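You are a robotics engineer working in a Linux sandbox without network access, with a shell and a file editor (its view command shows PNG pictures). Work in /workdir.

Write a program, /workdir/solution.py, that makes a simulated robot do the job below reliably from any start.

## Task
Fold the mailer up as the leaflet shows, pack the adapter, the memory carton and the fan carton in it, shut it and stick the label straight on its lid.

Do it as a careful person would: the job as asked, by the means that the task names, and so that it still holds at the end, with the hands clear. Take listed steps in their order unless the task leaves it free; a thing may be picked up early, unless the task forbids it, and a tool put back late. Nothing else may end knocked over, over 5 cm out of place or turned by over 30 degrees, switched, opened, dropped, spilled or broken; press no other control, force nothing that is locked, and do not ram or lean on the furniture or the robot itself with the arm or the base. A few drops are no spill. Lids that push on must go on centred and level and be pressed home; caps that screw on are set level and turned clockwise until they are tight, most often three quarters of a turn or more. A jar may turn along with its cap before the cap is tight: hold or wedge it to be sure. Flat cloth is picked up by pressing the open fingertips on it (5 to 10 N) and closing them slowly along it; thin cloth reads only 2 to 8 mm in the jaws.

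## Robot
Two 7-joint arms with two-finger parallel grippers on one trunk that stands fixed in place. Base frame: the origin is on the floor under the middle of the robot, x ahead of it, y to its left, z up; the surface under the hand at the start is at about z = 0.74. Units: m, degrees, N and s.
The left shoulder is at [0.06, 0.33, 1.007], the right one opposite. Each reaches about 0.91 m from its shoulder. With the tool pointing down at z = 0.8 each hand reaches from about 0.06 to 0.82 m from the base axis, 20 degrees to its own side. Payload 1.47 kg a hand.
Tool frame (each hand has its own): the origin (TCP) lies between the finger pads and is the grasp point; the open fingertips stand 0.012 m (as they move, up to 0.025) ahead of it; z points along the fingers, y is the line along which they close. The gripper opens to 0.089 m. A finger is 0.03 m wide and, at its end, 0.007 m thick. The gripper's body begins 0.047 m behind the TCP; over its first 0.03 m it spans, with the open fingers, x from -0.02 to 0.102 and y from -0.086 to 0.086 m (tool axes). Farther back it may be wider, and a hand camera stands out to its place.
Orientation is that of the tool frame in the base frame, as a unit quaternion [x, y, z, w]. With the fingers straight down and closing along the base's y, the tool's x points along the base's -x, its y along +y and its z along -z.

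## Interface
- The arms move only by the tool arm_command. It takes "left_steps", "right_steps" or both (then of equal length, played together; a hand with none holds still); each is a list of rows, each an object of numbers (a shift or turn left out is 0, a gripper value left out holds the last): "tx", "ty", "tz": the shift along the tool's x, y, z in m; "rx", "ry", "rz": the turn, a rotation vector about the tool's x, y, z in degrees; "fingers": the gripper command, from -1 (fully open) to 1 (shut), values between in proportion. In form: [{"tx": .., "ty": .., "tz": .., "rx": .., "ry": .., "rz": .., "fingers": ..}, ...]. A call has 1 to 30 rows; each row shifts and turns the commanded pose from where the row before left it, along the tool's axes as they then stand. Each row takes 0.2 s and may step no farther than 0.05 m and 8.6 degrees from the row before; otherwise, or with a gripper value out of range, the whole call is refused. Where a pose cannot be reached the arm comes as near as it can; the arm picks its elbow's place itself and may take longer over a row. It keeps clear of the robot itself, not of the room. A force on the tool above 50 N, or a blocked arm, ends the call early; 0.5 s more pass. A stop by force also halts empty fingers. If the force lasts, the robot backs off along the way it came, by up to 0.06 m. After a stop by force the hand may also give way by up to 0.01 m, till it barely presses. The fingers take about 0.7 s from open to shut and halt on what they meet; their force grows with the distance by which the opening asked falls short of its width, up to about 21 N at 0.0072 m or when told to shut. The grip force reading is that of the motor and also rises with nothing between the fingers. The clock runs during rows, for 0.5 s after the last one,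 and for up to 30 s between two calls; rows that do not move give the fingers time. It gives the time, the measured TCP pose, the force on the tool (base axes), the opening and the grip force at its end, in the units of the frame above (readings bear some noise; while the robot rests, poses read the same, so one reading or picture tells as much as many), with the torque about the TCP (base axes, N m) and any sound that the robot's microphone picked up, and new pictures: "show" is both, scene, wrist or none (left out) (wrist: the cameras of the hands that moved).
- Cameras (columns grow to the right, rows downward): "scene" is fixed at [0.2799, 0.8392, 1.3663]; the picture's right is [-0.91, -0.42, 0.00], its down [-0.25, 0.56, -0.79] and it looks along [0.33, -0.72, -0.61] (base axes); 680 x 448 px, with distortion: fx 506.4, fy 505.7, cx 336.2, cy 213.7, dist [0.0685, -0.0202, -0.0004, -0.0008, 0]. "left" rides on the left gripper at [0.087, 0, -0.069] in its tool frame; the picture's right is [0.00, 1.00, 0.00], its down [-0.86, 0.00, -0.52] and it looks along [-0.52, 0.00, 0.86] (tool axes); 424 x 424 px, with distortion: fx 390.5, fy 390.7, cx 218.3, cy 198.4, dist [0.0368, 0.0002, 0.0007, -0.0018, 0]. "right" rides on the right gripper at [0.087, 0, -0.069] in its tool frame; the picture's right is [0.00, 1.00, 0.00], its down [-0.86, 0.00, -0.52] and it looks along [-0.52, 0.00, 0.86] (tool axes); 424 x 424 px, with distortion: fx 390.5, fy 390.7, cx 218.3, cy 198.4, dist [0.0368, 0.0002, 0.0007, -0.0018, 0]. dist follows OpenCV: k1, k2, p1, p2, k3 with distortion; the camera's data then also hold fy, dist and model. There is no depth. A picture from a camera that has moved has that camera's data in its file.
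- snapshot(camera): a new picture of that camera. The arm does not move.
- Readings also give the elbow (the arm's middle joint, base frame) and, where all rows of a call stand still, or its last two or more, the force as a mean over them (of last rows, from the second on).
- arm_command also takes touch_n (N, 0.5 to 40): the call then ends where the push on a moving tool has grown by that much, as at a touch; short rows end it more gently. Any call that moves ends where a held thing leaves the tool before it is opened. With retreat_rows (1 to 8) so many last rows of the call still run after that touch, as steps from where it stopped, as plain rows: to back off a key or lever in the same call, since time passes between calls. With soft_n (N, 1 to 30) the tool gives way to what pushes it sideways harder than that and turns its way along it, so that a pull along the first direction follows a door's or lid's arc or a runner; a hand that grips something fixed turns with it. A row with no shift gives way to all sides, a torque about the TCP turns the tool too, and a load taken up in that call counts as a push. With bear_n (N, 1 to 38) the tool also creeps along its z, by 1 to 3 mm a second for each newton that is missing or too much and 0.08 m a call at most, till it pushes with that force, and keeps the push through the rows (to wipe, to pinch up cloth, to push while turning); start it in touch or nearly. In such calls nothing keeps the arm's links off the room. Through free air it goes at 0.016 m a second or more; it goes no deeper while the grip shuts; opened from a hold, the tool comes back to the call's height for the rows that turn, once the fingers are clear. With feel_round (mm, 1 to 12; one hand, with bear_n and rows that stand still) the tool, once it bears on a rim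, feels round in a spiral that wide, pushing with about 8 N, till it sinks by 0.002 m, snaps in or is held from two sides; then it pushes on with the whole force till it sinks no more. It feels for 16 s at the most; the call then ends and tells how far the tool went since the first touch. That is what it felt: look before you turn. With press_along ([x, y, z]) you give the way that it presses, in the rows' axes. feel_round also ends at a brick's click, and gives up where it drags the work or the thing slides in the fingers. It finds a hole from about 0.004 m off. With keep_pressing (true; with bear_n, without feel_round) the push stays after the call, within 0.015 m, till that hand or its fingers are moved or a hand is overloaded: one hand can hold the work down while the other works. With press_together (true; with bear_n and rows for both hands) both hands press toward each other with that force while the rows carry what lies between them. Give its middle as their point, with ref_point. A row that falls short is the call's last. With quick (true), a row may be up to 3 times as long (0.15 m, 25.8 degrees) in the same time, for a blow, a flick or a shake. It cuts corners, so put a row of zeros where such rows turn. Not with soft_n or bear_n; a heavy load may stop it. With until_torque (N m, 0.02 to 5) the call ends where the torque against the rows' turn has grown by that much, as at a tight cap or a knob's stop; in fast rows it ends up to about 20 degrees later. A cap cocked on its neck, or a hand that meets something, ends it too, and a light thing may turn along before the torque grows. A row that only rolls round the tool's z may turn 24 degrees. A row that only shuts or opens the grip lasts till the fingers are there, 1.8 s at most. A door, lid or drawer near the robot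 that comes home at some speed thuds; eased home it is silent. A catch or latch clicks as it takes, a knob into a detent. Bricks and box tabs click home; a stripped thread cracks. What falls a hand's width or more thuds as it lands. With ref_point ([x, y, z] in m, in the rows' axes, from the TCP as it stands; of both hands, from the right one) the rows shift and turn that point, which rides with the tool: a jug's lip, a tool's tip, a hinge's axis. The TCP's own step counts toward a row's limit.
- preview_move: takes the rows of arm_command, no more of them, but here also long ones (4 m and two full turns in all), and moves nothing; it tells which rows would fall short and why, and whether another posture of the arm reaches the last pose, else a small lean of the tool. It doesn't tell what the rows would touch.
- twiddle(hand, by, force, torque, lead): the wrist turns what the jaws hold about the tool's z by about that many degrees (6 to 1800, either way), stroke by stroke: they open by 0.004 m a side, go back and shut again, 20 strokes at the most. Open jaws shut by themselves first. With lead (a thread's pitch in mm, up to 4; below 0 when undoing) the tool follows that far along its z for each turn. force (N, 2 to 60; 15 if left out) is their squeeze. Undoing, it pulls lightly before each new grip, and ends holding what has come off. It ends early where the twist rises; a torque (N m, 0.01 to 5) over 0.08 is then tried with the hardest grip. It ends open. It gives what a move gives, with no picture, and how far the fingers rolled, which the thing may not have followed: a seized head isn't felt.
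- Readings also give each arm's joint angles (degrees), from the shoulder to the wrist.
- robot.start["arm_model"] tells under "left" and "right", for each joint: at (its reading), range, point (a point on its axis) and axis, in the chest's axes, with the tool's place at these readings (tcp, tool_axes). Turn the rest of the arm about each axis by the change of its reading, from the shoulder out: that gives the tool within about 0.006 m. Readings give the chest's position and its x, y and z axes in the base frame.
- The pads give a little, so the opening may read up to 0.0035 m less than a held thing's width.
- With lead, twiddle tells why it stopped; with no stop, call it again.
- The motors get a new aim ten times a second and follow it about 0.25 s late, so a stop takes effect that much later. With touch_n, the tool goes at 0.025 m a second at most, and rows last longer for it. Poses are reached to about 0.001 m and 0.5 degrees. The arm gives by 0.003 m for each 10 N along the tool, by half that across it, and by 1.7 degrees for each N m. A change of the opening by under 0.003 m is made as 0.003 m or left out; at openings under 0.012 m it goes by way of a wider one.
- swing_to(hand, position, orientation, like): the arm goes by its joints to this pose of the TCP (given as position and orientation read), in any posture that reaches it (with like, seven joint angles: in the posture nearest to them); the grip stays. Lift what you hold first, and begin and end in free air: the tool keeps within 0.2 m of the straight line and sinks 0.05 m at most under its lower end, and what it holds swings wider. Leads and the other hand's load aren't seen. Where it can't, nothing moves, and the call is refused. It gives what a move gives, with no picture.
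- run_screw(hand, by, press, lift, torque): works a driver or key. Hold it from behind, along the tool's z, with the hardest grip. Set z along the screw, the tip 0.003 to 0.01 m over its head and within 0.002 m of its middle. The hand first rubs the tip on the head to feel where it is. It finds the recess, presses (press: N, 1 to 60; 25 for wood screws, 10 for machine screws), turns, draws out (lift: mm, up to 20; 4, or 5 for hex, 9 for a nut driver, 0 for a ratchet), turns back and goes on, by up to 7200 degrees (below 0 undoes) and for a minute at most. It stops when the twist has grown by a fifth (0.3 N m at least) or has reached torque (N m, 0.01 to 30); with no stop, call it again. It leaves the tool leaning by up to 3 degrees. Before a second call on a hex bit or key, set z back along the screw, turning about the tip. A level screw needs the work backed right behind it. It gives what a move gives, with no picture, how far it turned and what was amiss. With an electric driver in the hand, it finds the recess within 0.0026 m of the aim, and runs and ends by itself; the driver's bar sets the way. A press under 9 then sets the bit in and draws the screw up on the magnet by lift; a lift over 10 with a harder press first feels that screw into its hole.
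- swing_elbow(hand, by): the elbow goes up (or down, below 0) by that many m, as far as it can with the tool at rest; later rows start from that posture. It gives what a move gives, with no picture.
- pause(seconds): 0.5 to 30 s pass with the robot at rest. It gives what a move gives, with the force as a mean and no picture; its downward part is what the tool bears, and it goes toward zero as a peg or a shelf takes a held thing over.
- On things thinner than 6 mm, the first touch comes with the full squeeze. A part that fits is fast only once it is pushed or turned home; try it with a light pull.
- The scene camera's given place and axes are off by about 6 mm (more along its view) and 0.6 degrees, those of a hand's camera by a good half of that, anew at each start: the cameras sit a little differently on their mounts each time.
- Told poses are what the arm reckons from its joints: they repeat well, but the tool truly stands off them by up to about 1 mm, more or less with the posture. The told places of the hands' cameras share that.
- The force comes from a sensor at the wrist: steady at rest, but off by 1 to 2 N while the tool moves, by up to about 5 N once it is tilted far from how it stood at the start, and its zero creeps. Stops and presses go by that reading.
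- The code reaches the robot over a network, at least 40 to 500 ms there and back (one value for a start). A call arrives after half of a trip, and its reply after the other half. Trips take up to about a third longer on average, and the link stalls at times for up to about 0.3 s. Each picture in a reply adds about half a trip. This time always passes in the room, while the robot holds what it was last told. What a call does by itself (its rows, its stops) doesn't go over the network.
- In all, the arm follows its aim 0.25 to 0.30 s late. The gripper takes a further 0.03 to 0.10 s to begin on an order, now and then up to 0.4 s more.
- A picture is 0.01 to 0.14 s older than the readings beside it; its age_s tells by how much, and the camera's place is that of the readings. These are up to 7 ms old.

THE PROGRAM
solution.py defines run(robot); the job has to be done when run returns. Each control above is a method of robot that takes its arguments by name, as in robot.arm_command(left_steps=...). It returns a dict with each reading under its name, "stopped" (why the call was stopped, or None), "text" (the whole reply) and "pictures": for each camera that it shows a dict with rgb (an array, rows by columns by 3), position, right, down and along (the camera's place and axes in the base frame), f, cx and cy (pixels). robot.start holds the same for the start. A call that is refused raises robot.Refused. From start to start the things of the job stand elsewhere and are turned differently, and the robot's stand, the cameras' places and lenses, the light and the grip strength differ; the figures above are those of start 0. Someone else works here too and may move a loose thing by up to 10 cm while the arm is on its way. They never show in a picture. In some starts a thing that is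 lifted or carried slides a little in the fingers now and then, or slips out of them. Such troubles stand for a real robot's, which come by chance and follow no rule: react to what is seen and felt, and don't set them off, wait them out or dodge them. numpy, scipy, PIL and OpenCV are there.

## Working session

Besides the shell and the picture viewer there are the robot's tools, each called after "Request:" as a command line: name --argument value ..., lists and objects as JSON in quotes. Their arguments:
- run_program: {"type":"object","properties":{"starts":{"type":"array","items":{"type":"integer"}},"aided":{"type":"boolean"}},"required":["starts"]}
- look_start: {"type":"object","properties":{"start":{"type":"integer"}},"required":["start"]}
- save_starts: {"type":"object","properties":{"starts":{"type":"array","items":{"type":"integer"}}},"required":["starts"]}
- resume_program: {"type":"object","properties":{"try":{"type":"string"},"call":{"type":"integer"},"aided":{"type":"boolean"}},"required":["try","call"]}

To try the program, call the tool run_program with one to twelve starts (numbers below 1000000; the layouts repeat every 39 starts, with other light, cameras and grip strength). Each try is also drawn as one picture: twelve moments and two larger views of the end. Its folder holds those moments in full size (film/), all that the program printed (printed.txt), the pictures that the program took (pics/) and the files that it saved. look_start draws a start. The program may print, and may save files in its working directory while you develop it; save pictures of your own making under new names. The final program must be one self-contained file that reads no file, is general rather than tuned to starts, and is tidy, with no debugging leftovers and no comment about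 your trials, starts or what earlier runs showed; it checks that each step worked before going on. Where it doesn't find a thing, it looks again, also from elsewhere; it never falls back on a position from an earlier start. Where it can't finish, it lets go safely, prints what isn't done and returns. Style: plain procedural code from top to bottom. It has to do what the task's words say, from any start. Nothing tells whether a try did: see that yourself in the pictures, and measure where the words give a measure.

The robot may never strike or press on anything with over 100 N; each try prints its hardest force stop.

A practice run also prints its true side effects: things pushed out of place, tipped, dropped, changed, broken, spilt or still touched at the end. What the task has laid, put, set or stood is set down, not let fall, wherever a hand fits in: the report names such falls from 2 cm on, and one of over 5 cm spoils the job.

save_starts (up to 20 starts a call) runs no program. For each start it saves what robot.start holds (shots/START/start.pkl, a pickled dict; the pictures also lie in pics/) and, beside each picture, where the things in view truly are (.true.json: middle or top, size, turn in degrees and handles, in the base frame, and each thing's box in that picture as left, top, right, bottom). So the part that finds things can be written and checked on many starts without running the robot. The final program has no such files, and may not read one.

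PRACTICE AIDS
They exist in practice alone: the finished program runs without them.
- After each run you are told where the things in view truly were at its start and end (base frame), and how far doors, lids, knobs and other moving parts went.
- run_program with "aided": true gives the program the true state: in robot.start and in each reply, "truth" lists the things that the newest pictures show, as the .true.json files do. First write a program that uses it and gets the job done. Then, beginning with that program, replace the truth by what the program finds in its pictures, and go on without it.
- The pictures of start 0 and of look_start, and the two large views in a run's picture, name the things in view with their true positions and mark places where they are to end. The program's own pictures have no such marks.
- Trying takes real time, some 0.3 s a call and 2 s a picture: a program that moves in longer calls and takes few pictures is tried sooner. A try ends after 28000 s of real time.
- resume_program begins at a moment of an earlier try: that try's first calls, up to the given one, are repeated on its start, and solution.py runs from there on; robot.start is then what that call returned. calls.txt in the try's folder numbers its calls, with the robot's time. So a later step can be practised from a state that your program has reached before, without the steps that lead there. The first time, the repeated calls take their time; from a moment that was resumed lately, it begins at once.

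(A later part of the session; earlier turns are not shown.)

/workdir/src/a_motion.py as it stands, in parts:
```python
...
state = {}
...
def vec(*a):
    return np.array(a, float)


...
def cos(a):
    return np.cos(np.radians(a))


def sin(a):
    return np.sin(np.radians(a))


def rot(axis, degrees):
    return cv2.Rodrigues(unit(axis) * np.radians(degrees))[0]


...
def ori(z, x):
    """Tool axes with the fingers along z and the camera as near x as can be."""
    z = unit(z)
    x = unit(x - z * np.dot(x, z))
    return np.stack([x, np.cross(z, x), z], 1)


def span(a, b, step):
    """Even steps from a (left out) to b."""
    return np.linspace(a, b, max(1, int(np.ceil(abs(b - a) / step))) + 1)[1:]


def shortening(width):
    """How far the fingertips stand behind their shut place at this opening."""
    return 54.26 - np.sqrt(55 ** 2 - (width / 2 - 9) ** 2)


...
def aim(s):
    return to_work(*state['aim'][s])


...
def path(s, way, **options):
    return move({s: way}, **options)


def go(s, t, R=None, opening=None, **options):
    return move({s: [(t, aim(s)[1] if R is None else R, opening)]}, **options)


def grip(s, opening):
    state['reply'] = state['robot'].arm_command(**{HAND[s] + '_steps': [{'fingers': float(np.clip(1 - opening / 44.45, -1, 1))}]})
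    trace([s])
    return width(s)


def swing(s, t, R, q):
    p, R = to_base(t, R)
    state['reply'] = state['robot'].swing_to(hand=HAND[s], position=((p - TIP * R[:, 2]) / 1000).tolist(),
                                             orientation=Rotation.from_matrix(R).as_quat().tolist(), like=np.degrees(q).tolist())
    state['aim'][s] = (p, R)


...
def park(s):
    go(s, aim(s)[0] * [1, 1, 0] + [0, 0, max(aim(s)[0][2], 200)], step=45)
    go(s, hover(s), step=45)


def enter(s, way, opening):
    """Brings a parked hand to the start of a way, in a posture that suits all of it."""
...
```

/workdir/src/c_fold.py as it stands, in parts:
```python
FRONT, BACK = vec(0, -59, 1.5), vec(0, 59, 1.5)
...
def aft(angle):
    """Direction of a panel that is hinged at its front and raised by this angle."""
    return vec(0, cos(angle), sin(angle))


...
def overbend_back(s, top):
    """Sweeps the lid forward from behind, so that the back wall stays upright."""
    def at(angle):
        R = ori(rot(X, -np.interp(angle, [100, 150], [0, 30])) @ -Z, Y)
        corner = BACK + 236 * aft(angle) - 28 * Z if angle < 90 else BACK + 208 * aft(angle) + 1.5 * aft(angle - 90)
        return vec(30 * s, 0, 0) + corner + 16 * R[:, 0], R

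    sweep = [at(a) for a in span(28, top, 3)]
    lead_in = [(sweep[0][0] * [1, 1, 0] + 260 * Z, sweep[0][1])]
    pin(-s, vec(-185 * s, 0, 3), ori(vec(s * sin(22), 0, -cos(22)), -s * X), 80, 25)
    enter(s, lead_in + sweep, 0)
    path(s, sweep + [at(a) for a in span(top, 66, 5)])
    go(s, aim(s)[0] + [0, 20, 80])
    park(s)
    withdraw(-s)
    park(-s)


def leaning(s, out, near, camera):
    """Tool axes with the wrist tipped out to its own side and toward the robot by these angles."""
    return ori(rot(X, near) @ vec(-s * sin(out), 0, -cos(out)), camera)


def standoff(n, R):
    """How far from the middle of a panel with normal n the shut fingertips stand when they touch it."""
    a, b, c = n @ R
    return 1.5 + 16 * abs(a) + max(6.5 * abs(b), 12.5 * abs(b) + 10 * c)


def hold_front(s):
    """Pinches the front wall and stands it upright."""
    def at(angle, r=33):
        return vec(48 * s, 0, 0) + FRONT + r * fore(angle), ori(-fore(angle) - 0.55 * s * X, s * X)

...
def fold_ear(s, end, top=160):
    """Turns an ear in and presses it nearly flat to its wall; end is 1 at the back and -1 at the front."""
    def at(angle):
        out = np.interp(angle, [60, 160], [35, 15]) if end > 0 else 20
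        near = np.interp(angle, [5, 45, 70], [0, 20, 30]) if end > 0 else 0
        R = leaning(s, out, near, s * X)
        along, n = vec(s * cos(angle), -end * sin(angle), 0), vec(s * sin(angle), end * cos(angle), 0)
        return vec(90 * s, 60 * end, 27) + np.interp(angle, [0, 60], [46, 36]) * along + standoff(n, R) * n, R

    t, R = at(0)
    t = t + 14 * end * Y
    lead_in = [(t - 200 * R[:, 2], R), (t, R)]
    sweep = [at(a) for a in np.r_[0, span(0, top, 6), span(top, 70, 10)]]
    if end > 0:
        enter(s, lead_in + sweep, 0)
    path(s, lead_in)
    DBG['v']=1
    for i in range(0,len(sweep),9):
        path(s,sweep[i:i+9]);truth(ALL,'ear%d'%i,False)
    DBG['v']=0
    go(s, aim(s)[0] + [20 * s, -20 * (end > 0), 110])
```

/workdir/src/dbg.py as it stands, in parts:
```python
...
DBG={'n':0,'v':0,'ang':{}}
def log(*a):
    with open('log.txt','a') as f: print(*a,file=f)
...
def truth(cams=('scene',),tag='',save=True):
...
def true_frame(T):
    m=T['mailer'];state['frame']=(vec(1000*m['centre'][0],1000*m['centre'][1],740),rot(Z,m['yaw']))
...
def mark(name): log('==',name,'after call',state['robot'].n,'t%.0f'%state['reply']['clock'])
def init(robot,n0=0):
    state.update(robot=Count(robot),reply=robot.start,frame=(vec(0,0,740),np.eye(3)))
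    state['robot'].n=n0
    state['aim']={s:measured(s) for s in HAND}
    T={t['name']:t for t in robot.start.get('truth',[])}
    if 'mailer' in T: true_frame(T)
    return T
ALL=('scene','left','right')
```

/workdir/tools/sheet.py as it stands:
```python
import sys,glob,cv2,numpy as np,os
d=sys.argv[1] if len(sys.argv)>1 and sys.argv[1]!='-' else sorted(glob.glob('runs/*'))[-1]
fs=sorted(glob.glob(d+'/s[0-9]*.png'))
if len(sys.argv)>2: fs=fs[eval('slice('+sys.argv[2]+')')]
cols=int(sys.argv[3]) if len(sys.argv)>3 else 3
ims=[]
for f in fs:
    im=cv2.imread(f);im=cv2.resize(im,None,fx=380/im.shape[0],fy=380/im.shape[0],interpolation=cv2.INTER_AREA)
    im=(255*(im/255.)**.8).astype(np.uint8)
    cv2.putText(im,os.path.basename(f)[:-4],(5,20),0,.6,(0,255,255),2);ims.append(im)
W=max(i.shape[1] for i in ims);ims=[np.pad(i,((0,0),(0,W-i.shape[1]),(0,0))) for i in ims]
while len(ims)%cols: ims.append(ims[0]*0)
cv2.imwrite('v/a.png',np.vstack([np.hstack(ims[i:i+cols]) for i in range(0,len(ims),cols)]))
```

```bash
cd /workdir; ./lg; python3 tools/sheet.py - 0,9,1 1
```

```text
 # 0 walls [0 0 1] -80.0 0 t48
enter 1 cost 0.7 [30.3 -14 -6.8 119.3 21 70.5 97.3]
r [180 2 -2] e [-0.9 1.2 -2.9] F [0.6 -5 25.4] w84.7 
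enter -1 cost 1.6 [-0.3 -38.5 -5.5 134.2 -3.5 84.2 5.7]
 STOP stopped in row 2 (right hand): the held thing left the tool; the commanded pose is now the measured one
 # 1 back TF=2 [0 0 2] -80.0 0 t88
== back after call 47 t88
enter -1 cost 10.6 [43.8 -45.7 -49 126 172.1 -61.6 -86.3]
 # 2 held BW=64 FW=90 L=10 [-1 0 2] -80.0 0 t100
== held after call 55 t100
enter 1 cost 7.5 [26.2 -15.1 -9.2 123.9 34.7 70 85.4]
r [141 94 33] e [5.1 6.4 5.6] F [4.1 5.2 6.3] w0.0 
r [137 52 40] e [7.1 7.1 12.8] F [9.5 2.1 18.1] w0.0 
 # 2 ear0 BW=103 FW=90 L=9 RBE=11 RWT=2 [-4 -1 2] -80.0 0 t109
r [128 34 37] e [29.2 12.5 9.6] F [33.5 8.4 18.2] w0.0 
 # 2 ear9 BW=127 FW=91 L=-20 LOW=2 RBE=12 ROW=-7 RWT=6 [-11 -2 4] -79.0 2 t112
r [122 37 40] F [-0.3 1.3 4.3] w0.7 
 STOP stopped in row 5 (right hand): the force on the tool passed its limit at 52 N (the readings are from after the stop); the commanded pose is now the measured one
 # 2 ear18 BW=119 FW=90 L=-8 RBE=12 ROW=-5 RWT=3 [-18 -4 4] -79.0 1 t113
r [107 30 37] e [-6.1 2.9 10.3] F [-5 3.4 17.1] w1.9 
 # 2 ear27 BW=128 FW=91 L=-22 LOW=2 RBE=12 ROW=-8 RWT=6 [-29 -4 5] -79.0 2 t116
r [119 34 29] e [0.3 1.7 2.1] F [-0.7 4.5 6.2] w1.2 
 # 2 ear36 BW=126 FW=90 L=-18 LOW=2 RBE=10 ROW=-6 RWT=4 [-27 -5 5] -80.0 2 t117
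r [140 10 133] e [1.6 -2.1 -4.2] F [-0.4 -0.1 -0.5] w0.0 
 # 3 ear BW=65 FW=90 LOW=2 [-28 -2 6] -79.0 2 t119
r [132 -45 24] e [2.6 -0.8 -3.2] F [-0.8 0 0.3] w0.0 
 # 3 ear0 BW=65 FW=90 L=-6 LOW=2 [-28 -2 6] -79.0 2 t126
r [103 -23 24] e [2.7 -1.2 -3.3] F [-0.8 0.2 0.3] w0.0 
 # 3 ear9 BW=65 FW=90 L=-6 LOW=2 [-28 -2 6] -79.0 2 t128
r [68 -30 24] e [2.7 -2 -3.5] F [-0.7 0.1 0.5] w0.0 
 # 3 ear18 BW=65 FW=90 L=-6 LOW=2 [-28 -2 6] -79.0 2 t131
r [116 -29 24] e [2.9 -1.9 -3.1] F [-0.8 0 0.1] w0.0 
 # 3 ear27 BW=65 FW=90 L=-6 LOW=2 [-28 -2 6] -79.0 2 t134
r [121 -33 24] e [2 -1.2 -3.2] F [-0.7 0.1 0.4] w0.0 
 # 3 ear36 BW=65 FW=90 L=-6 LOW=2 [-28 -2 6] -79.0 2 t135
 # 4 ear BW=65 FW=90 LOW=2 [-28 -2 6] -79.0 2 t137
== ears after call 109 t140
```

```bash
cd /workdir; ls runs/029_start6/pics | grep png | tr '\n' ' '; cat > tools/pv.py <<'E'
import sys,glob,cv2,numpy as np,os
# pv.py run cols name name ...
d=sorted(glob.glob('runs/*'))[-1] if sys.argv[1]=='-' else glob.glob('runs/'+sys.argv[1]+'*')[0]
cols=int(sys.argv[2]);ims=[]
for n in sys.argv[3:]:
    for f in sorted(glob.glob(d+'/pics/'+n+'*.png')):
        im=cv2.imread(f)
        if im.shape[1]>500: im=im[:,int(os.environ.get('X0',60)):][:,:448]
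        im=cv2.resize(im,(400,400),interpolation=cv2.INTER_AREA);im=(255*(im/255.)**.75).astype(np.uint8)
        cv2.putText(im,os.path.basename(f)[:-4],(5,20),0,.6,(0,255,255),2);ims.append(im)
while len(ims)%cols: ims.append(ims[0]*0)
cv2.imwrite('v/a.png',np.vstack([np.hstack(ims[i:i+cols]) for i in range(0,len(ims),cols)]))
E
```

```text
034_scene.png 035_scene.png 058_scene.png 059_left.png 060_right.png 068_scene.png 069_left.png 070_right.png 076_scene.png 077_left.png 078_right.png 080_scene.png 081_left.png 082_right.png 084_scene.png 085_left.png 086_right.png 088_scene.png 089_left.png 090_right.png 092_scene.png 093_left.png 094_right.png 096_scene.png 097_left.png 098_right.png 102_scene.png 103_left.png 104_right.png 106_scene.png 107_left.png 108_right.png 110_scene.png 111_left.png 112_right.png 114_scene.png 115_left.png 116_right.png 118_scene.png 119_left.png 120_right.png 122_scene.png 123_left.png 124_right.png 
```

```bash
cd /workdir; python3 tools/pv.py - 3 068 069 070 076 077 078
```

```text
(no output)
```

View /workdir/v/a.png

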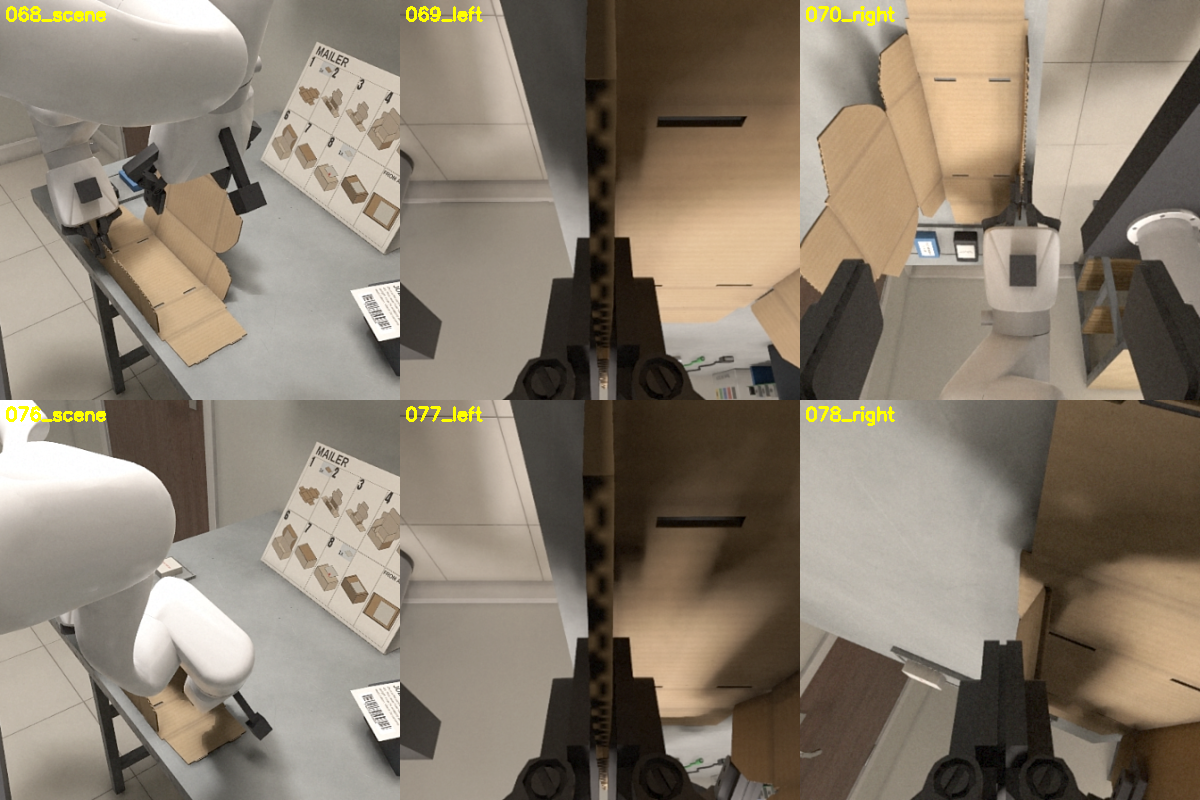

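```bash
cd /workdir; python3 - <<'E'
s=open('src/c_fold.py').read()
s=s.replace("""    path(s, sweep + [at(a) for a in span(top, 66, 5)])
""","""    path(s, sweep)
    truth(ALL,'top',False)
    pause(3)
    truth(ALL,'top',False)
    path(s, [at(a) for a in span(top, 66, 5)])
""")
s=s.replace("t = t + 14 * end * Y","t = t + (30 if end > 0 else 14) * end * Y").replace("60 * end, 27)","60 * end, 21)")
s+='''

def carry(s, origin, yaw):
    """Slides the mailer, which this hand holds, to a new place."""
    t, R = aim(s)
    go(s, t + 2 * Z)
    state['frame'] = (origin, rot(Z, yaw))
    path(s, [(t + 2 * Z, R), (t, R)], step=12, turn=3)
'''
open('src/c_fold.py','w').write(s)
s=open('src/a_motion.py').read()
s=s.replace("def swing(","""def pause(seconds):
    state['reply'] = state['robot'].pause(seconds=seconds)


def swing(""")
open('src/a_motion.py','w').write(s)
E
cat > r1.py <<'E'
def run(robot):
    init(robot,26)
    try:
        T=truth(tag='walls',save=False);true_frame(T)
        overbend_back(-1,157)
        T=truth(ALL,tag='back');true_frame(T);mark('back')
        hold_front(1);truth(ALL,tag='held',save=False)
        carry(1,vec(490,80,740),-90);T=truth(ALL,tag='held');mark('held')
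    except Trouble as e: log('TROUBLE',e)
E
./mk r1.py
```

```text
(no output)
```

Request:
resume_program --try "026_start6" --call 26 --aided true

```text
start 6: the program ran to its end; ended at 104 s after 41 calls; force stops 0; side effects: post box front is still touched; picture: runs/030_start6/film.png
truly, at the start (base frame, m): mailer middle [0.421, 0.153, 0.741], turned -80.0 degrees; adapter middle [0.408, 0.443, 0.758], turned 98.0 degrees; mailer inside top [0.425, 0.154, 0.743], turned -80.0 degrees; memory carton middle [0.483, 0.454, 0.754], turned 98.0 degrees; fan carton middle [0.564, 0.465, 0.755], turned 98.0 degrees; label middle [0.695, -0.173, 0.815], turned -103.0 degrees; mailer right outer wall middle [0.442, 0.03, 0.741], turned to -0.0 degrees (shut 90.0, open 0.0); mailer right wall top middle [0.448, -0.005, 0.741], turned to 0.0 degrees (shut 90.0, open 0.0); mailer right inner wall middle [0.453, -0.038, 0.741], turned to 0.0 degrees (shut 90.0, open 0.0); mailer right back ear middle [0.528, 0.054, 0.741], turned to 0.0 degrees (shut 90.0, open 0.0); mailer right front ear middle [0.352, 0.023, 0.741], turned to -0.0 degrees (shut 90.0, open 0.0); mailer back wall middle [0.51, 0.168, 0.741], turned to -0.0 degrees (shut 90.0, open 0.0); mailer right lid wing middle [0.616, 0.08, 0.741], turned to 0.0 degrees (shut 90.0, open 0.0); mailer front wall middle [0.332, 0.138, 0.741], turned to -0.0 degrees (shut 90.0, open 0.0); mailer lid middle [0.597, 0.183, 0.741], turned to -0.0 degrees (shut 90.0, open 0.0); grey work tray middle [0.489, 0.454, 0.744], turned 98.0 degrees
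truly, at the end (base frame, m): mailer middle [0.491, 0.079, 0.742], turned -90.0 degrees; adapter middle [0.408, 0.443, 0.758], turned 98.0 degrees; mailer inside top [0.495, 0.079, 0.743], turned -90.0 degrees; memory carton middle [0.483, 0.454, 0.754], turned 98.0 degrees; fan carton middle [0.564, 0.465, 0.755], turned 98.0 degrees; label middle [0.695, -0.173, 0.815], turned -103.0 degrees; mailer right front ear middle [0.431, -0.037, 0.772], turned to 0.0 degrees (shut 90.0, open 0.0); mailer front wall middle [0.431, 0.079, 0.773], turned to 89.3 degrees (shut 90.0, open 0.0); mailer right outer wall middle [0.491, -0.046, 0.742], turned to 0.2 degrees (shut 90.0, open 0.0); mailer right wall top middle [0.49, -0.081, 0.742], turned to -0.1 degrees (shut 90.0, open 0.0); mailer right back ear middle [0.558, -0.037, 0.771], turned to -1.2 degrees (shut 90.0, open 0.0); mailer back wall middle [0.558, 0.079, 0.772], turned to 75.9 degrees (shut 90.0, open 0.0); mailer right lid wing middle [0.565, -0.026, 0.861], turned to 0.7 degrees (shut 90.0, open 0.0); mailer right inner wall middle [0.49, -0.115, 0.742], turned to 0.1 degrees (shut 90.0, open 0.0); mailer lid middle [0.566, 0.079, 0.86], turned to 14.1 degrees (shut 90.0, open 0.0); mailer left front ear middle [0.432, 0.195, 0.772], turned to 0.0 degrees (shut 90.0, open 0.0)
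truly, parts that move: mailer right outer wall turns from 90 (shut) to 0 (open) degrees: -0 at the start, -0 to 0.3 on the way, 0.2 at the end; mailer right wall top turns from 90 (shut) to 0 (open) degrees: 0 at the start, -0.1 to 0 on the way, -0.1 at the end; mailer right inner wall turns from 90 (shut) to 0 (open) degrees: 0 at the start, 0 to 0.2 on the way, 0.1 at the end; mailer right back ear turns from 90 (shut) to 0 (open) degrees: 0 at the start, -4.9 to 0.6 on the way, -1.2 at the end; mailer right front ear turns from 90 (shut) to 0 (open) degrees: -0 at the start, -0 to -0 on the way, 0 at the end; mailer back wall turns from 90 (shut) to 0 (open) degrees: -0 at the start, -0 to 138 on the way, 75.9 at the end; mailer right lid wing turns from 90 (shut) to 0 (open) degrees: 0 at the start, 0 to 0.7 on the way, 0.7 at the end; mailer front wall turns from 90 (shut) to 0 (open) degrees: -0 at the start, -0 to 89.3 on the way, 89.3 at the end
```

```bash
cd /workdir; ./lg
```

```text
 # 0 walls [0 0 1] -80.0 0 t48
enter 1 cost 0.7 [30.3 -14 -6.8 119.3 21 70.5 97.3]
r [181 2 -2] e [-1 1.4 -3 ] F [2.5 -6 26.9] w85.2 
enter -1 cost 1.6 [-0.3 -38.5 -5.5 134.2 -3.5 84.2 5.7]
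 # 0 top BW=138 FW=64 L=30 RBE=-4 TF=2 [0 0 2] -80.0 0 t74
 # 0 top BW=138 FW=64 L=30 RBE=-5 TF=2 [0 0 2] -80.0 0 t78
 STOP stopped in row 2 (right hand): the held thing left the tool; the commanded pose is now the measured one
 # 1 back L=15 TF=2 [0 0 2] -80.0 0 t92
== back after call 54 t92
enter 1 cost 4.0 [36.7 -30.9 -10.4 141.6 24.5 42.9 86.5]
 # 1 held BW=76 FW=89 L=14 [1 1 2] -80.0 0 t100
 # 2 held BW=76 FW=89 L=14 [1 1 2] -90.0 0 t104
== held after call 67 t104
```

```bash
cd /workdir; python3 - <<'E'
s=open('src/c_fold.py').read()
s=s.replace("""    truth(ALL,'top',False)
    pause(3)
    truth(ALL,'top',False)
""","""    pause(3)
""")
s=s.replace("""    sweep = [at(a) for a in np.r_[0, span(0, top, 6), span(top, 70, 10)]]
""","""    sweep = [at(a) for a in np.r_[0, span(0, top, 6)]]
""")
s=s.replace("""    DBG['v']=0
    go(s, aim(s)[0] + [20""","""    for dwell in (2,30) if end<0 else (3,):
        path(s,sweep[-1:])
        pause(dwell)
        path(s, [at(a) for a in span(top, 70, 10)]);truth(ALL,'rest',False)
        if dwell==2: path(s, [at(a) for a in span(70,top, 10)])
    DBG['v']=0
    go(s, aim(s)[0] + [20""")
open('src/c_fold.py','w').write(s)
E
cat > r1.py <<'E'
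def run(robot):
    init(robot,67);state['frame']=(vec(490,80,740),rot(Z,-90))
    try:
        fold_ear(-1,1);truth(ALL,tag='ear')
        fold_ear(-1,-1);truth(ALL,tag='ear');park(-1);mark('ears')
    except Trouble as e: log('TROUBLE',e)
E
./mk r1.py
```

```text
(no output)
```

Request:
resume_program --try "030_start6" --call 67 --aided true

```text
start 6: the program ran to its end; ended at 190 s after 65 calls; force stops 0; side effects: post box front is still touched; picture: runs/031_start6/film.png
truly, at the start (base frame, m): mailer middle [0.421, 0.153, 0.741], turned -80.0 degrees; adapter middle [0.408, 0.443, 0.758], turned 98.0 degrees; mailer inside top [0.425, 0.154, 0.743], turned -80.0 degrees; memory carton middle [0.483, 0.454, 0.754], turned 98.0 degrees; fan carton middle [0.564, 0.465, 0.755], turned 98.0 degrees; label middle [0.695, -0.173, 0.815], turned -103.0 degrees; mailer right outer wall middle [0.442, 0.03, 0.741], turned to -0.0 degrees (shut 90.0, open 0.0); mailer right wall top middle [0.448, -0.005, 0.741], turned to 0.0 degrees (shut 90.0, open 0.0); mailer right inner wall middle [0.453, -0.038, 0.741], turned to 0.0 degrees (shut 90.0, open 0.0); mailer right back ear middle [0.528, 0.054, 0.741], turned to 0.0 degrees (shut 90.0, open 0.0); mailer right front ear middle [0.352, 0.023, 0.741], turned to -0.0 degrees (shut 90.0, open 0.0); mailer back wall middle [0.51, 0.168, 0.741], turned to -0.0 degrees (shut 90.0, open 0.0); mailer right lid wing middle [0.616, 0.08, 0.741], turned to 0.0 degrees (shut 90.0, open 0.0); mailer front wall middle [0.332, 0.138, 0.741], turned to -0.0 degrees (shut 90.0, open 0.0); mailer lid middle [0.597, 0.183, 0.741], turned to -0.0 degrees (shut 90.0, open 0.0); grey work tray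 middle [0.489, 0.454, 0.744], turned 98.0 degrees
truly, at the end (base frame, m): mailer middle [0.491, 0.079, 0.742], turned -90.0 degrees; mailer inside top [0.495, 0.079, 0.743], turned -90.0 degrees; memory carton middle [0.483, 0.454, 0.754], turned 98.0 degrees; fan carton middle [0.564, 0.465, 0.755], turned 98.0 degrees; label middle [0.695, -0.173, 0.815], turned -103.0 degrees; mailer right front ear middle [0.431, -0.037, 0.772], turned to 0.0 degrees (shut 90.0, open 0.0); mailer front wall middle [0.431, 0.079, 0.773], turned to 89.3 degrees (shut 90.0, open 0.0); mailer right outer wall middle [0.49, -0.046, 0.742], turned to 0.2 degrees (shut 90.0, open 0.0); mailer right wall top middle [0.49, -0.081, 0.742], turned to -0.1 degrees (shut 90.0, open 0.0); mailer right back ear middle [0.56, -0.037, 0.77], turned to -1.2 degrees (shut 90.0, open 0.0); mailer back wall middle [0.56, 0.079, 0.771], turned to 70.3 degrees (shut 90.0, open 0.0); mailer left front ear middle [0.458, 0.168, 0.773], turned to 92.8 degrees (shut 90.0, open 0.0); mailer right inner wall middle [0.49, -0.115, 0.742], turned to 0.1 degrees (shut 90.0, open 0.0); mailer right lid wing middle [0.577, -0.026, 0.859], turned to 0.7 degrees (shut 90.0, open 0.0); mailer lid middle [0.577, 0.079, 0.858], turned to 13.6 degrees (shut 90.0, open 0.0); mailer left back ear middle [0.535, 0.17, 0.779], turned to 87.2 degrees (shut 90.0, open 0.0)
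truly, parts that move: mailer right outer wall turns from 90 (shut) to 0 (open) degrees: -0 at the start, -0 to 0.3 on the way, 0.2 at the end; mailer right wall top turns from 90 (shut) to 0 (open) degrees: 0 at the start, -0.1 to 0 on the way, -0.1 at the end; mailer right inner wall turns from 90 (shut) to 0 (open) degrees: 0 at the start, 0 to 0.2 on the way, 0.1 at the end; mailer right back ear turns from 90 (shut) to 0 (open) degrees: 0 at the start, -4.9 to 0.6 on the way, -1.2 at the end; mailer right front ear turns from 90 (shut) to 0 (open) degrees: -0 at the start, -0 to -0 on the way, 0 at the end; mailer back wall turns from 90 (shut) to 0 (open) degrees: -0 at the start, -0 to 138 on the way, 70.3 at the end; mailer right lid wing turns from 90 (shut) to 0 (open) degrees: 0 at the start, 0 to 0.7 on the way, 0.7 at the end; mailer front wall turns from 90 (shut) to 0 (open) degrees: -0 at the start, -0 to 89.7 on the way, 89.3 at the end
```

```bash
cd /workdir; ./lg
```

```text
enter -1 cost 2.5 [38.6 -20.8 -49 120.4 19.4 79.4 77.6]
l [-129 44 22] F [-0.3 1.4 0.1] w0.0 
 # 0 ear0 FW=90 L=14 LBE=40 [0 0 2] -90.0 0 t114
l [-99 22 21] F [-1.2 -0.2 0.9] w0.0 
 # 0 ear9 BW=89 FW=89 LBE=97 [1 1 2] -90.0 0 t117
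l [-62 35 21] F [-0.2 -0.3 0.5] w0.0 
 # 0 ear18 BW=75 FW=89 L=14 LBE=146 [1 1 2] -90.0 0 t120
l [-59 38 21] F [-0.3 -0.6 0.2] w0.0 
 # 0 ear27 BW=72 FW=89 L=14 LBE=150 [1 1 2] -90.0 0 t121
l [-60 38 21] F [-0.1 -0.6 0.4] w0.0 
l [-119 33 22] F [0.2 -0 0.3] w0.0 
 # 0 rest BW=70 FW=89 LBE=87 [1 1 2] -90.0 0 t128
 # 1 ear BW=70 FW=89 LBE=87 [1 1 2] -90.0 0 t130
l [-130 -45 21] F [-0.4 -1.8 0.4] w0.0 
 # 1 ear0 BW=70 FW=89 LBE=87 LFE=34 [2 2 2] -91.0 0 t136
l [-102 -21 21] F [-1 -0.8 -0.1] w0.0 
 # 1 ear9 FW=89 LBE=87 LFE=94 [1 1 2] -90.0 0 t139
l [-66 -27 21] F [-0.8 0.3 0.4] w0.0 
 # 1 ear18 BW=70 FW=89 LBE=87 LFE=148 [1 -0 2] -90.0 0 t141
l [-63 -31 21] F [-0.6 0.6 0.2] w0.0 
 # 1 ear27 BW=70 FW=89 LBE=87 LFE=156 [1 -0 2] -90.0 0 t142
l [-63 -31 21] F [-0.1 0.7 0.2] w0.0 
l [-120 -32 21] F [-0.3 -0.3 0.2] w0.0 
 # 1 rest BW=70 FW=89 LBE=87 LFE=90 [1 1 2] -90.0 0 t149
l [-64 -31 21] F [-0.4 0.6 0.3] w0.0 
l [-64 -31 21] e [-1.5 0.4 0.4] F [-0.1 0.8 -0.2] w0.0 
l [-120 -32 22] F [0.2 -0 0.5] w0.0 
 # 1 rest BW=70 FW=89 LBE=87 LFE=93 [1 1 2] -90.0 0 t185
 # 2 ear BW=70 FW=89 LBE=87 LFE=93 [1 1 2] -90.0 0 t187
== ears after call 132 t190
```

```bash
cd /workdir; python3 - <<'E'
s=open('src/c_fold.py').read()
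i=s.index("    DBG['v']=1\n    for i in range(0,len(sweep),9)");j=s.index("    go(s, aim(s)[0] + [20 * s, -20 * (end")
s=s[:i]+"""    path(s, sweep)
    pause(3)
    path(s, [at(a) for a in span(top, 70, 10)])
"""+s[j:]
s+='''

def roll_side(s):
    """Raises a side wall, rolls the inner wall over the ears and squeezes it home. The other hand holds the mailer."""
    def flat(x, z):
        return vec(s * x, 0, z)

    def turned(angle):
        return flat(cos(angle), sin(angle))

    hinge, row_y, tipped = flat(93.2, 1.5), -20 * Y, 11
    slanted = leaning(s, 40, 22, Y)

    def under(edge):
        return row_y + edge - 27 * turned(50) + 14 * turned(-40), slanted

    def raising(angle):
        if angle < 50:
            return under(hinge + 134 * turned(angle))
        n = turned(angle - 90)
        return row_y + hinge + 108 * turned(angle) + standoff(n, slanted) * n, slanted

    def rolling(angle):
        R, n = leaning(s, np.interp(angle, [0, 60], [40, 0]), 22, Y), turned(angle)
        point = row_y + flat(93.2, 64.6) + 6.8 * turned(90 + angle / 2) + 39 * turned(90 + angle)
        if angle <= 50:
            return point + standoff(n, R) * n, R, 0
        leading = point + (1.5 + 16 * abs(n @ R[:, 0]) + 3.25 * abs(n[0])) * n
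        opening = (91.5 + np.interp(angle, [90, 130], [14, 0]) - s * leading[0]) * min(1, (angle - 50) / 30)
        return leading + flat(opening / 2 + 3.25, 0) + shortening(opening) * R[:, 2], R, opening

    far = flat(-93.2, 0)
    held = aim(-s)
    tip_up = rot(Y, -s * tipped)
    start = under(far + 321 * turned(tipped))[0]
    lead_in = [(start + flat(35, 150), slanted), (start + flat(35, 0), slanted), (start, slanted)]
    up = [raising(a) for a in span(24, 90, 4)]
    over = [rolling(a) for a in span(0, 180, 5)]
    enter(s, lead_in + up + over, 0)
    DBG['v']=1
    go(-s, far + tip_up @ (held[0] - far), tip_up @ held[1], turn=3)
    path(s, lead_in[1:], step=20)
    truth(ALL,'under')
    go(-s, *held, turn=3)
    truth(ALL,'down',False)
    path(s, up[:8]);truth(ALL,'up',False)
    path(s, up[8:]);truth(ALL,'up')
    for i in range(0,36,6):
        path(s, over[i:i+6],step=5);truth(ALL,'over%d'%(5*i+30))
    grip(s, 0);truth(ALL,'shut')
    DBG['v']=0
'''
open('src/c_fold.py','w').write(s)
E
cat > r1.py <<'E'
def run(robot):
    init(robot,132);state['frame']=(vec(490,80,740),rot(Z,-90))
    try:
        roll_side(-1);mark('side')
    except Trouble as e: log('TROUBLE',e)
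E
./mk r1.py
```

```text
(no output)
```

Request:
resume_program --try "031_start6" --call 132 --aided true

```text
start 6: the program ran to its end; ended at 223 s after 47 calls; force stops 0; side effects: post box front is still touched; post box left side is still touched; post box left inner is still touched; picture: runs/032_start6/film.png
truly, at the start (base frame, m): mailer middle [0.421, 0.153, 0.741], turned -80.0 degrees; adapter middle [0.408, 0.443, 0.758], turned 98.0 degrees; mailer inside top [0.425, 0.154, 0.743], turned -80.0 degrees; memory carton middle [0.483, 0.454, 0.754], turned 98.0 degrees; fan carton middle [0.564, 0.465, 0.755], turned 98.0 degrees; label middle [0.695, -0.173, 0.815], turned -103.0 degrees; mailer right outer wall middle [0.442, 0.03, 0.741], turned to -0.0 degrees (shut 90.0, open 0.0); mailer right wall top middle [0.448, -0.005, 0.741], turned to 0.0 degrees (shut 90.0, open 0.0); mailer right inner wall middle [0.453, -0.038, 0.741], turned to 0.0 degrees (shut 90.0, open 0.0); mailer right back ear middle [0.528, 0.054, 0.741], turned to 0.0 degrees (shut 90.0, open 0.0); mailer right front ear middle [0.352, 0.023, 0.741], turned to -0.0 degrees (shut 90.0, open 0.0); mailer back wall middle [0.51, 0.168, 0.741], turned to -0.0 degrees (shut 90.0, open 0.0); mailer right lid wing middle [0.616, 0.08, 0.741], turned to 0.0 degrees (shut 90.0, open 0.0); mailer front wall middle [0.332, 0.138, 0.741], turned to -0.0 degrees (shut 90.0, open 0.0); mailer lid middle [0.597, 0.183, 0.741], turned to -0.0 degrees (shut 90.0, open 0.0); grey work tray middle [0.489, 0.454, 0.744], turned 98.0 degrees
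truly, at the end (base frame, m): mailer middle [0.491, 0.079, 0.742], turned -91.0 degrees; mailer inside top [0.495, 0.079, 0.744], turned -91.0 degrees; fan carton middle [0.564, 0.465, 0.755], turned 98.0 degrees; label middle [0.695, -0.173, 0.815], turned -103.0 degrees; mailer left wall top middle [0.492, 0.172, 0.808], turned to 27.4 degrees (shut 90.0, open 0.0); mailer left inner wall middle [0.492, 0.149, 0.788], turned to 109.2 degrees (shut 90.0, open 0.0); mailer left front ear middle [0.459, 0.168, 0.772], turned to 92.8 degrees (shut 90.0, open 0.0); mailer left outer wall middle [0.492, 0.173, 0.773], turned to 89.4 degrees (shut 90.0, open 0.0); mailer right front ear middle [0.43, -0.036, 0.773], turned to 0.0 degrees (shut 90.0, open 0.0); mailer front wall middle [0.431, 0.08, 0.773], turned to 89.6 degrees (shut 90.0, open 0.0); mailer left back ear middle [0.535, 0.169, 0.778], turned to 89.3 degrees (shut 90.0, open 0.0); mailer right outer wall middle [0.489, -0.046, 0.743], turned to 0.7 degrees (shut 90.0, open 0.0); mailer left lid wing middle [0.575, 0.184, 0.859], turned to 0.2 degrees (shut 90.0, open 0.0); mailer back wall middle [0.559, 0.078, 0.772], turned to 72.2 degrees (shut 90.0, open 0.0); mailer right wall top middle [0.488, -0.081, 0.744], turned to 1.2 degrees (shut 90.0, open 0.0); mailer right back ear middle [0.558, -0.038, 0.771], turned to -1.1 degrees (shut 90.0, open 0.0)
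truly, parts that move: mailer right outer wall turns from 90 (shut) to 0 (open) degrees: -0 at the start, -0 to 2.2 on the way, 0.7 at the end; mailer right wall top turns from 90 (shut) to 0 (open) degrees: 0 at the start, -0.1 to 4.2 on the way, 1.2 at the end; mailer right inner wall turns from 90 (shut) to 0 (open) degrees: 0 at the start, 0 to 0.3 on the way, 0.3 at the end; mailer right back ear turns from 90 (shut) to 0 (open) degrees: 0 at the start, -1.2 to 0 on the way, -1.1 at the end; mailer right front ear turns from 90 (shut) to 0 (open) degrees: -0 at the start, -0 to -0 on the way, 0 at the end; mailer back wall turns from 90 (shut) to 0 (open) degrees: -0 at the start, -0 to 89.4 on the way, 72.2 at the end; mailer right lid wing turns from 90 (shut) to 0 (open) degrees: 0 at the start, 0 to 0.7 on the way, 0.7 at the end; mailer front wall turns from 90 (shut) to 0 (open) degrees: -0 at the start, -0 to 89.9 on the way, 89.6 at the end
```

```bash
cd /workdir; ./lg
```

```text
enter -1 cost 2.1 [-13.6 -24.9 -8.6 135.8 43.6 72.3 -30.1]
r [55 -58 44] F [-1.1 0.3 2.6] w3.1 
l [-219 -19 33] e [-3.3 1 1 ] F [-4.9 0.5 0.9] w0.0 
 # 1 under BW=70 FW=90 LFE=93 LOW=2 ROW=2 RWT=3 [9 1 14] -90.0 6 t199
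r [50 -57 36] e [1.9 1.8 1.6] F [4.2 -0.9 3.8] w2.9 
 # 1 down BW=71 FW=90 LFE=93 LIW=8 LOW=10 LWT=9 [4 2 3] -90.0 1 t201
l [-166 -20 84] F [-1.6 0.8 0.4] w0.0 
 # 1 up BW=71 FW=90 LBE=87 LFE=93 LIW=20 LOW=25 LWT=38 [3 2 3] -90.0 1 t204
l [-103 -20 110] F [-1 -0.1 1.8] w0.0 
 # 2 up BW=71 FW=90 LBE=87 LFE=93 LIW=17 LOW=65 LWT=36 [2 1 3] -90.0 1 t207
l [-81 -20 110] F [-0.6 0 1.8] w0.0 
 # 3 over30 BW=71 FW=90 LBE=87 LFE=93 LIW=14 LOW=81 LWT=31 [2 1 3] -90.0 1 t209
l [-71 -20 98] F [-0.2 0.4 2.2] w14.9 
 # 4 over60 FW=90 L=14 LBE=95 LFE=93 LIW=18 LOW=90 LWT=38 [2 1 3] -90.0 1 t212
l [-80 -19 75] F [0.3 -0.6 3.4] w54.5 
 # 5 over90 FW=90 L=14 LBE=95 LFE=93 LIW=34 LOW=88 LWT=56 [2 1 3] -90.0 1 t215
l [-74 -19 56] e [1.5 0.8 1.6] F [0.7 -0.1 5.2] w46.1 
 # 6 over120 BW=71 FW=90 L=14 LBE=94 LFE=93 LIW=81 LOW=90 LWT=38 [2 1 3] -90.0 1 t217
l [-74 -19 49] e [5.6 1.6 12.9] F [-0.5 -11.3 40.7] w39.1 
 # 7 over150 BW=71 FW=89 LBE=92 LFE=96 LIW=106 LOW=90 LWT=26 [2 1 2] -90.0 0 t220
l [-74 -16 43] e [16.3 3.8 17.1] F [16 -5.4 41 ] w45.1 
 # 8 over180 BW=72 FW=90 LBE=89 LFE=93 LIW=109 LOW=89 LWT=27 [1 1 2] -91.0 0 t222
l [-74 -16 43] e [15.8 4 16.6] F [15.4 -4.6 39.2] w45.6 
 # 9 shut BW=72 FW=90 LBE=89 LFE=93 LIW=109 LOW=89 LWT=27 [1 1 2] -91.0 0 t223
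== side after call 179 t223
```

```bash
cd /workdir; python3 - <<'E'
import cv2,numpy as np,glob
fs=sorted(glob.glob('runs/032_start6/s0[1679]*.png'))
o=np.vstack([cv2.imread(f)[:,130:] for f in fs]);o=(255*(o/255.)**.7).astype(np.uint8)
cv2.imwrite('v/a.png',cv2.resize(o,None,fx=.85,fy=.85,interpolation=cv2.INTER_AREA))
E
```

```text
(no output)
```

View /workdir/v/a.png

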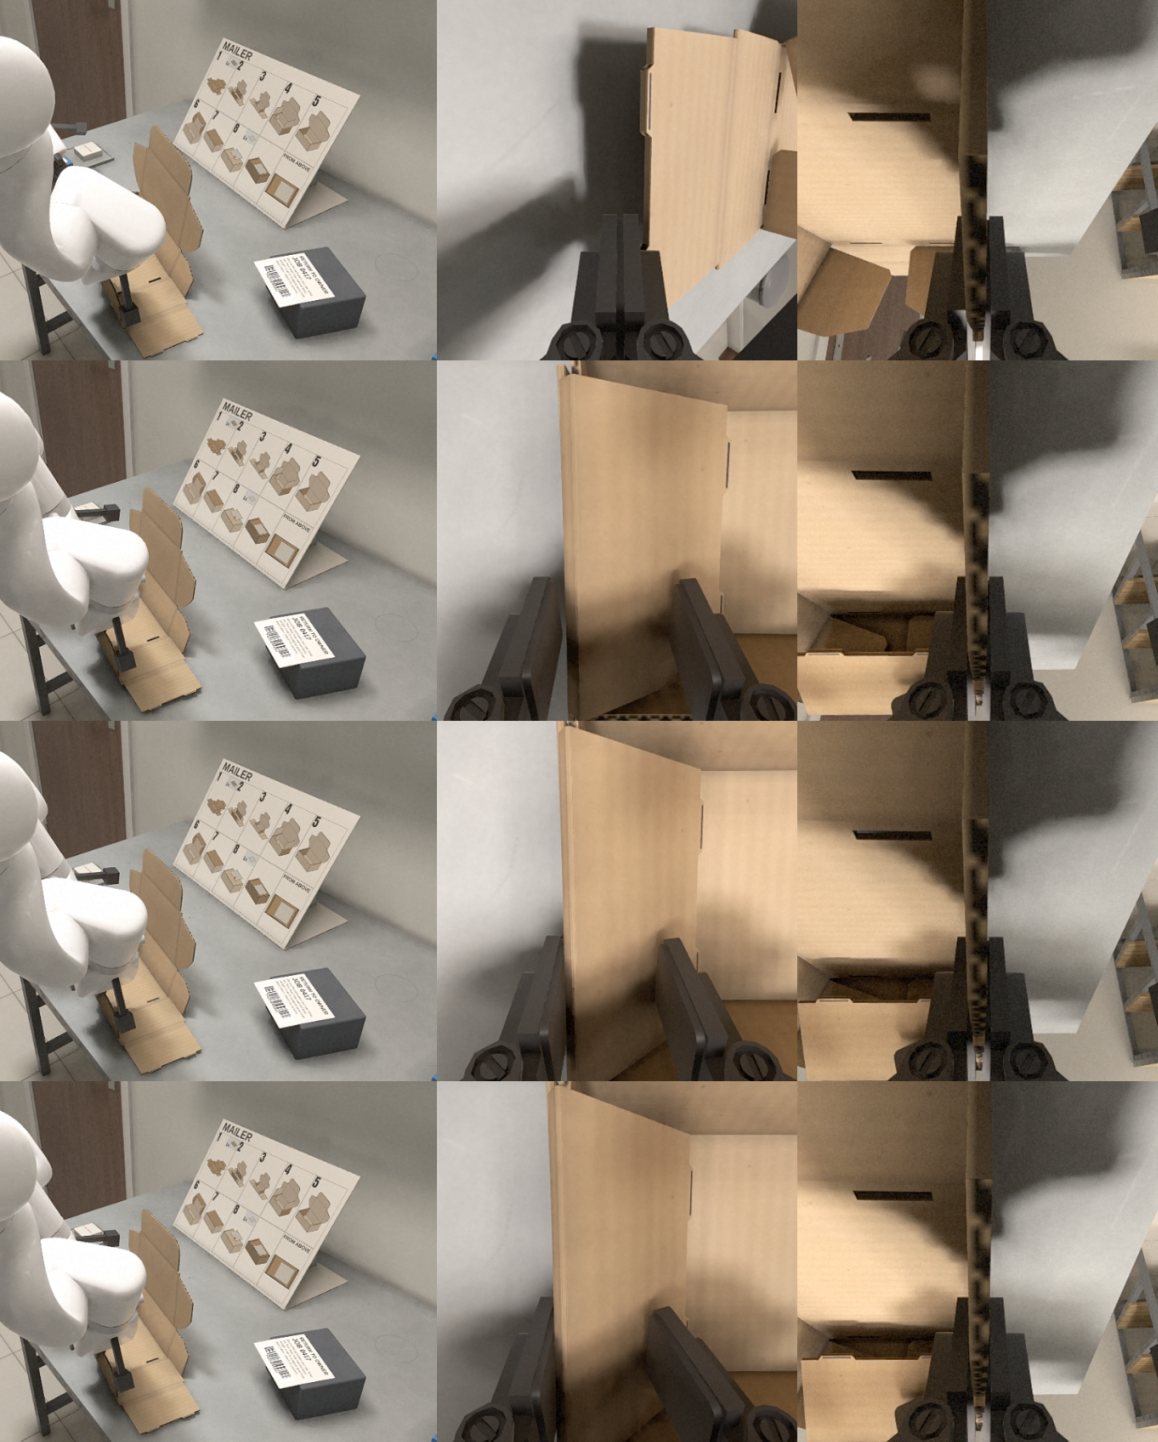

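```bash
cd /workdir; python3 - <<'E'
s=open('src/c_fold.py').read()
s=s.replace("""    path(s, [at(a) for a in span(top, 66, 5)])
    go(s, aim(s)[0] + [0, 20, 80])
""","""    path(s, [at(a) for a in span(top, 62, 5)])
    truth(ALL,'rest',False)

    def low(angle):
        R = ori(rot(X, -np.interp(angle, [70, 150], [42, 20])) @ -Z, Y)
        return vec(30 * s, 0, 0) + BACK + 48 * aft(angle) + 1.5 * aft(angle - 90) + 16 * R[:, 0], R

    t, R = low(58)
    path(s, [(t + [0, 55, 90], R), (t + [0, 20, 0], R)])
    a0=58;DBG['v']=1
    for a1 in (140,150,160,170,180):
        path(s, [low(a) for a in span(a0, a1, 5)]);pause(3);truth(ALL,'top%d'%a1,a1==170)
        path(s, [low(a) for a in span(a1, 70, 8)]);truth(ALL,'rest',False);a0=70
    DBG['v']=0
    go(s, aim(s)[0] + [0, 60, 80])
""")
open('src/c_fold.py','w').write(s)
E
cat > r1.py <<'E'
def run(robot):
    init(robot,26)
    try:
        T=truth(tag='walls',save=False);true_frame(T)
        overbend_back(-1,138)
        T=truth(ALL,tag='back');true_frame(T);mark('back')
    except Trouble as e: log('TROUBLE',e)
E
./mk r1.py
```

```text
(no output)
```

Request:
resume_program --try "026_start6" --call 26 --aided true

```text
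start 6: the program ran to its end; ended at 145 s after 63 calls; force stops 0; side effects: post box right inner is still touched; picture: runs/033_start6/film.png
truly, at the start (base frame, m): mailer middle [0.421, 0.153, 0.741], turned -80.0 degrees; adapter middle [0.408, 0.443, 0.758], turned 98.0 degrees; mailer inside top [0.425, 0.154, 0.743], turned -80.0 degrees; memory carton middle [0.483, 0.454, 0.754], turned 98.0 degrees; fan carton middle [0.564, 0.465, 0.755], turned 98.0 degrees; label middle [0.695, -0.173, 0.815], turned -103.0 degrees; mailer right outer wall middle [0.442, 0.03, 0.741], turned to -0.0 degrees (shut 90.0, open 0.0); mailer right wall top middle [0.448, -0.005, 0.741], turned to 0.0 degrees (shut 90.0, open 0.0); mailer right inner wall middle [0.453, -0.038, 0.741], turned to 0.0 degrees (shut 90.0, open 0.0); mailer right back ear middle [0.528, 0.054, 0.741], turned to 0.0 degrees (shut 90.0, open 0.0); mailer right front ear middle [0.352, 0.023, 0.741], turned to -0.0 degrees (shut 90.0, open 0.0); mailer back wall middle [0.51, 0.168, 0.741], turned to -0.0 degrees (shut 90.0, open 0.0); mailer right lid wing middle [0.616, 0.08, 0.741], turned to 0.0 degrees (shut 90.0, open 0.0); mailer front wall middle [0.332, 0.138, 0.741], turned to -0.0 degrees (shut 90.0, open 0.0); mailer lid middle [0.597, 0.183, 0.741], turned to -0.0 degrees (shut 90.0, open 0.0); grey work tray middle [0.489, 0.454, 0.744], turned 98.0 degrees
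truly, at the end (base frame, m): mailer middle [0.418, 0.151, 0.742], turned -79.0 degrees; mailer inside top [0.422, 0.152, 0.743], turned -79.0 degrees; fan carton middle [0.564, 0.465, 0.755], turned 98.0 degrees; label middle [0.695, -0.173, 0.815], turned -103.0 degrees; mailer right inner wall middle [0.455, -0.039, 0.741], turned to 0.2 degrees (shut 90.0, open 0.0); mailer right wall top middle [0.448, -0.006, 0.741], turned to -0.2 degrees (shut 90.0, open 0.0); mailer right outer wall middle [0.442, 0.029, 0.742], turned to -0.0 degrees (shut 90.0, open 0.0); mailer right back ear middle [0.509, 0.056, 0.773], turned to -35.7 degrees (shut 90.0, open 0.0); mailer right front ear middle [0.366, 0.023, 0.767], turned to 0.0 degrees (shut 90.0, open 0.0); mailer tuck flap middle [0.456, 0.159, 0.946], turned to 1.0 degrees (shut 90.0, open 0.0); mailer lid middle [0.465, 0.16, 0.861], turned to 0.0 degrees (shut 90.0, open 0.0); mailer left lid wing middle [0.445, 0.264, 0.862], turned to 0.2 degrees (shut 90.0, open 0.0); mailer back wall middle [0.473, 0.162, 0.773], turned to 95.6 degrees (shut 90.0, open 0.0); mailer front wall middle [0.343, 0.137, 0.767], turned to 56.3 degrees (shut 90.0, open 0.0); mailer left back ear middle [0.467, 0.274, 0.773], turned to -35.7 degrees (shut 90.0, open 0.0); mailer left outer wall middle [0.395, 0.274, 0.742], turned to 0.1 degrees (shut 90.0, open 0.0)
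truly, parts that move: mailer right outer wall turns from 90 (shut) to 0 (open) degrees: -0 at the start, -0 to 0.3 on the way, -0 at the end; mailer right wall top turns from 90 (shut) to 0 (open) degrees: 0 at the start, -0.2 to 0 on the way, -0.2 at the end; mailer right inner wall turns from 90 (shut) to 0 (open) degrees: 0 at the start, 0 to 0.3 on the way, 0.2 at the end; mailer right back ear turns from 90 (shut) to 0 (open) degrees: 0 at the start, -72.3 to 0.6 on the way, -35.7 at the end; mailer right front ear turns from 90 (shut) to 0 (open) degrees: -0 at the start, -0 to -0 on the way, 0 at the end; mailer back wall turns from 90 (shut) to 0 (open) degrees: -0 at the start, -0 to 160.8 on the way, 95.6 at the end; mailer right lid wing turns from 90 (shut) to 0 (open) degrees: 0 at the start, 0 to 0.7 on the way, 0.7 at the end; mailer front wall turns from 90 (shut) to 0 (open) degrees: -0 at the start, -0 to 63.8 on the way, 56.3 at the end
```

```bash
cd /workdir; ./lg
```

```text
 # 0 walls [0 0 1] -80.0 0 t48
enter 1 cost 0.7 [30.3 -14 -6.8 119.3 21 70.5 97.3]
r [181 2 -2] e [-0.9 1.4 -2.9] F [1.9 -5.7 25 ] w85.2 
enter -1 cost 1.6 [-0.3 -38.5 -5.5 134.2 -3.5 84.2 5.7]
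 # 0 rest BW=71 FW=64 L=1 [0 0 2] -80.0 0 t81
l [-30 41 30] e [-0.1 2.7 2.4] F [-0.2 3.1 3.2] w0.0 
 # 0 top140 BW=136 FW=64 L=1 LBE=-2 RBE=-2 [-0 -1 2] -80.0 0 t92
l [-30 89 37] F [0.1 -0.1 0.3] w0.0 
 # 0 rest BW=77 FW=64 L=1 [-0 -1 2] -80.0 0 t94
l [-30 38 28] e [-0.2 5 6.7] F [-1.6 3.8 9.9] w0.0 
 # 0 top150 BW=142 FW=64 L=1 LBE=-12 RBE=-12 [-0 -1 1] -80.0 0 t102
l [-31 90 37] F [0.3 -0.2 0.3] w0.0 
 # 0 rest BW=82 FW=64 L=1 [-0 -1 2] -80.0 0 t105
l [-30 37 26] e [0.4 7.9 11.9] F [-2.1 5 19.4] w0.0 
 # 0 top160 BW=147 FW=64 L=1 LBE=-24 RBE=-24 [-0 -1 1] -80.0 0 t113
l [-31 89 37] F [0.1 -0.5 0.6] w0.0 
 # 0 rest BW=85 FW=64 L=1 LBE=-8 RBE=-8 [-0 -1 2] -80.0 0 t116
l [-30 36 22] e [0.3 8.9 15.9] F [-4 4.3 28.4] w0.0 
 # 1 top170 BW=153 FW=64 L=1 LBE=-43 RBE=-43 [-0 -1 1] -80.0 0 t125
l [-31 90 36] F [0.3 -0.2 0.4] w0.0 
 # 1 rest BW=90 FW=64 L=1 LBE=-20 RBE=-20 [-0 -2 2] -80.0 0 t129
l [-29 36 17] e [1.1 10.1 19.9] F [-4.9 2.9 38 ] w0.0 
 # 1 top180 BW=161 FW=56 L=-1 LBE=-72 RBE=-72 [-0 -2 1] -80.0 0 t138
l [-30 89 36] F [-0.1 -0.3 0.5] w0.0 
 # 1 rest BW=96 L=0 LBE=-36 RBE=-36 [-1 -3 2] -79.0 0 t142
 SHORT ['left hand out of reach, approached as far as the arm can: row 2 (row 2: the arm is stretched; short by 0.012 m and 0.0 degrees)'] [array([4.2, 63.2, 10.4, 25.8, 7 , 130.4, 24.9])]
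TROUBLE an arm fell short of its aim
```

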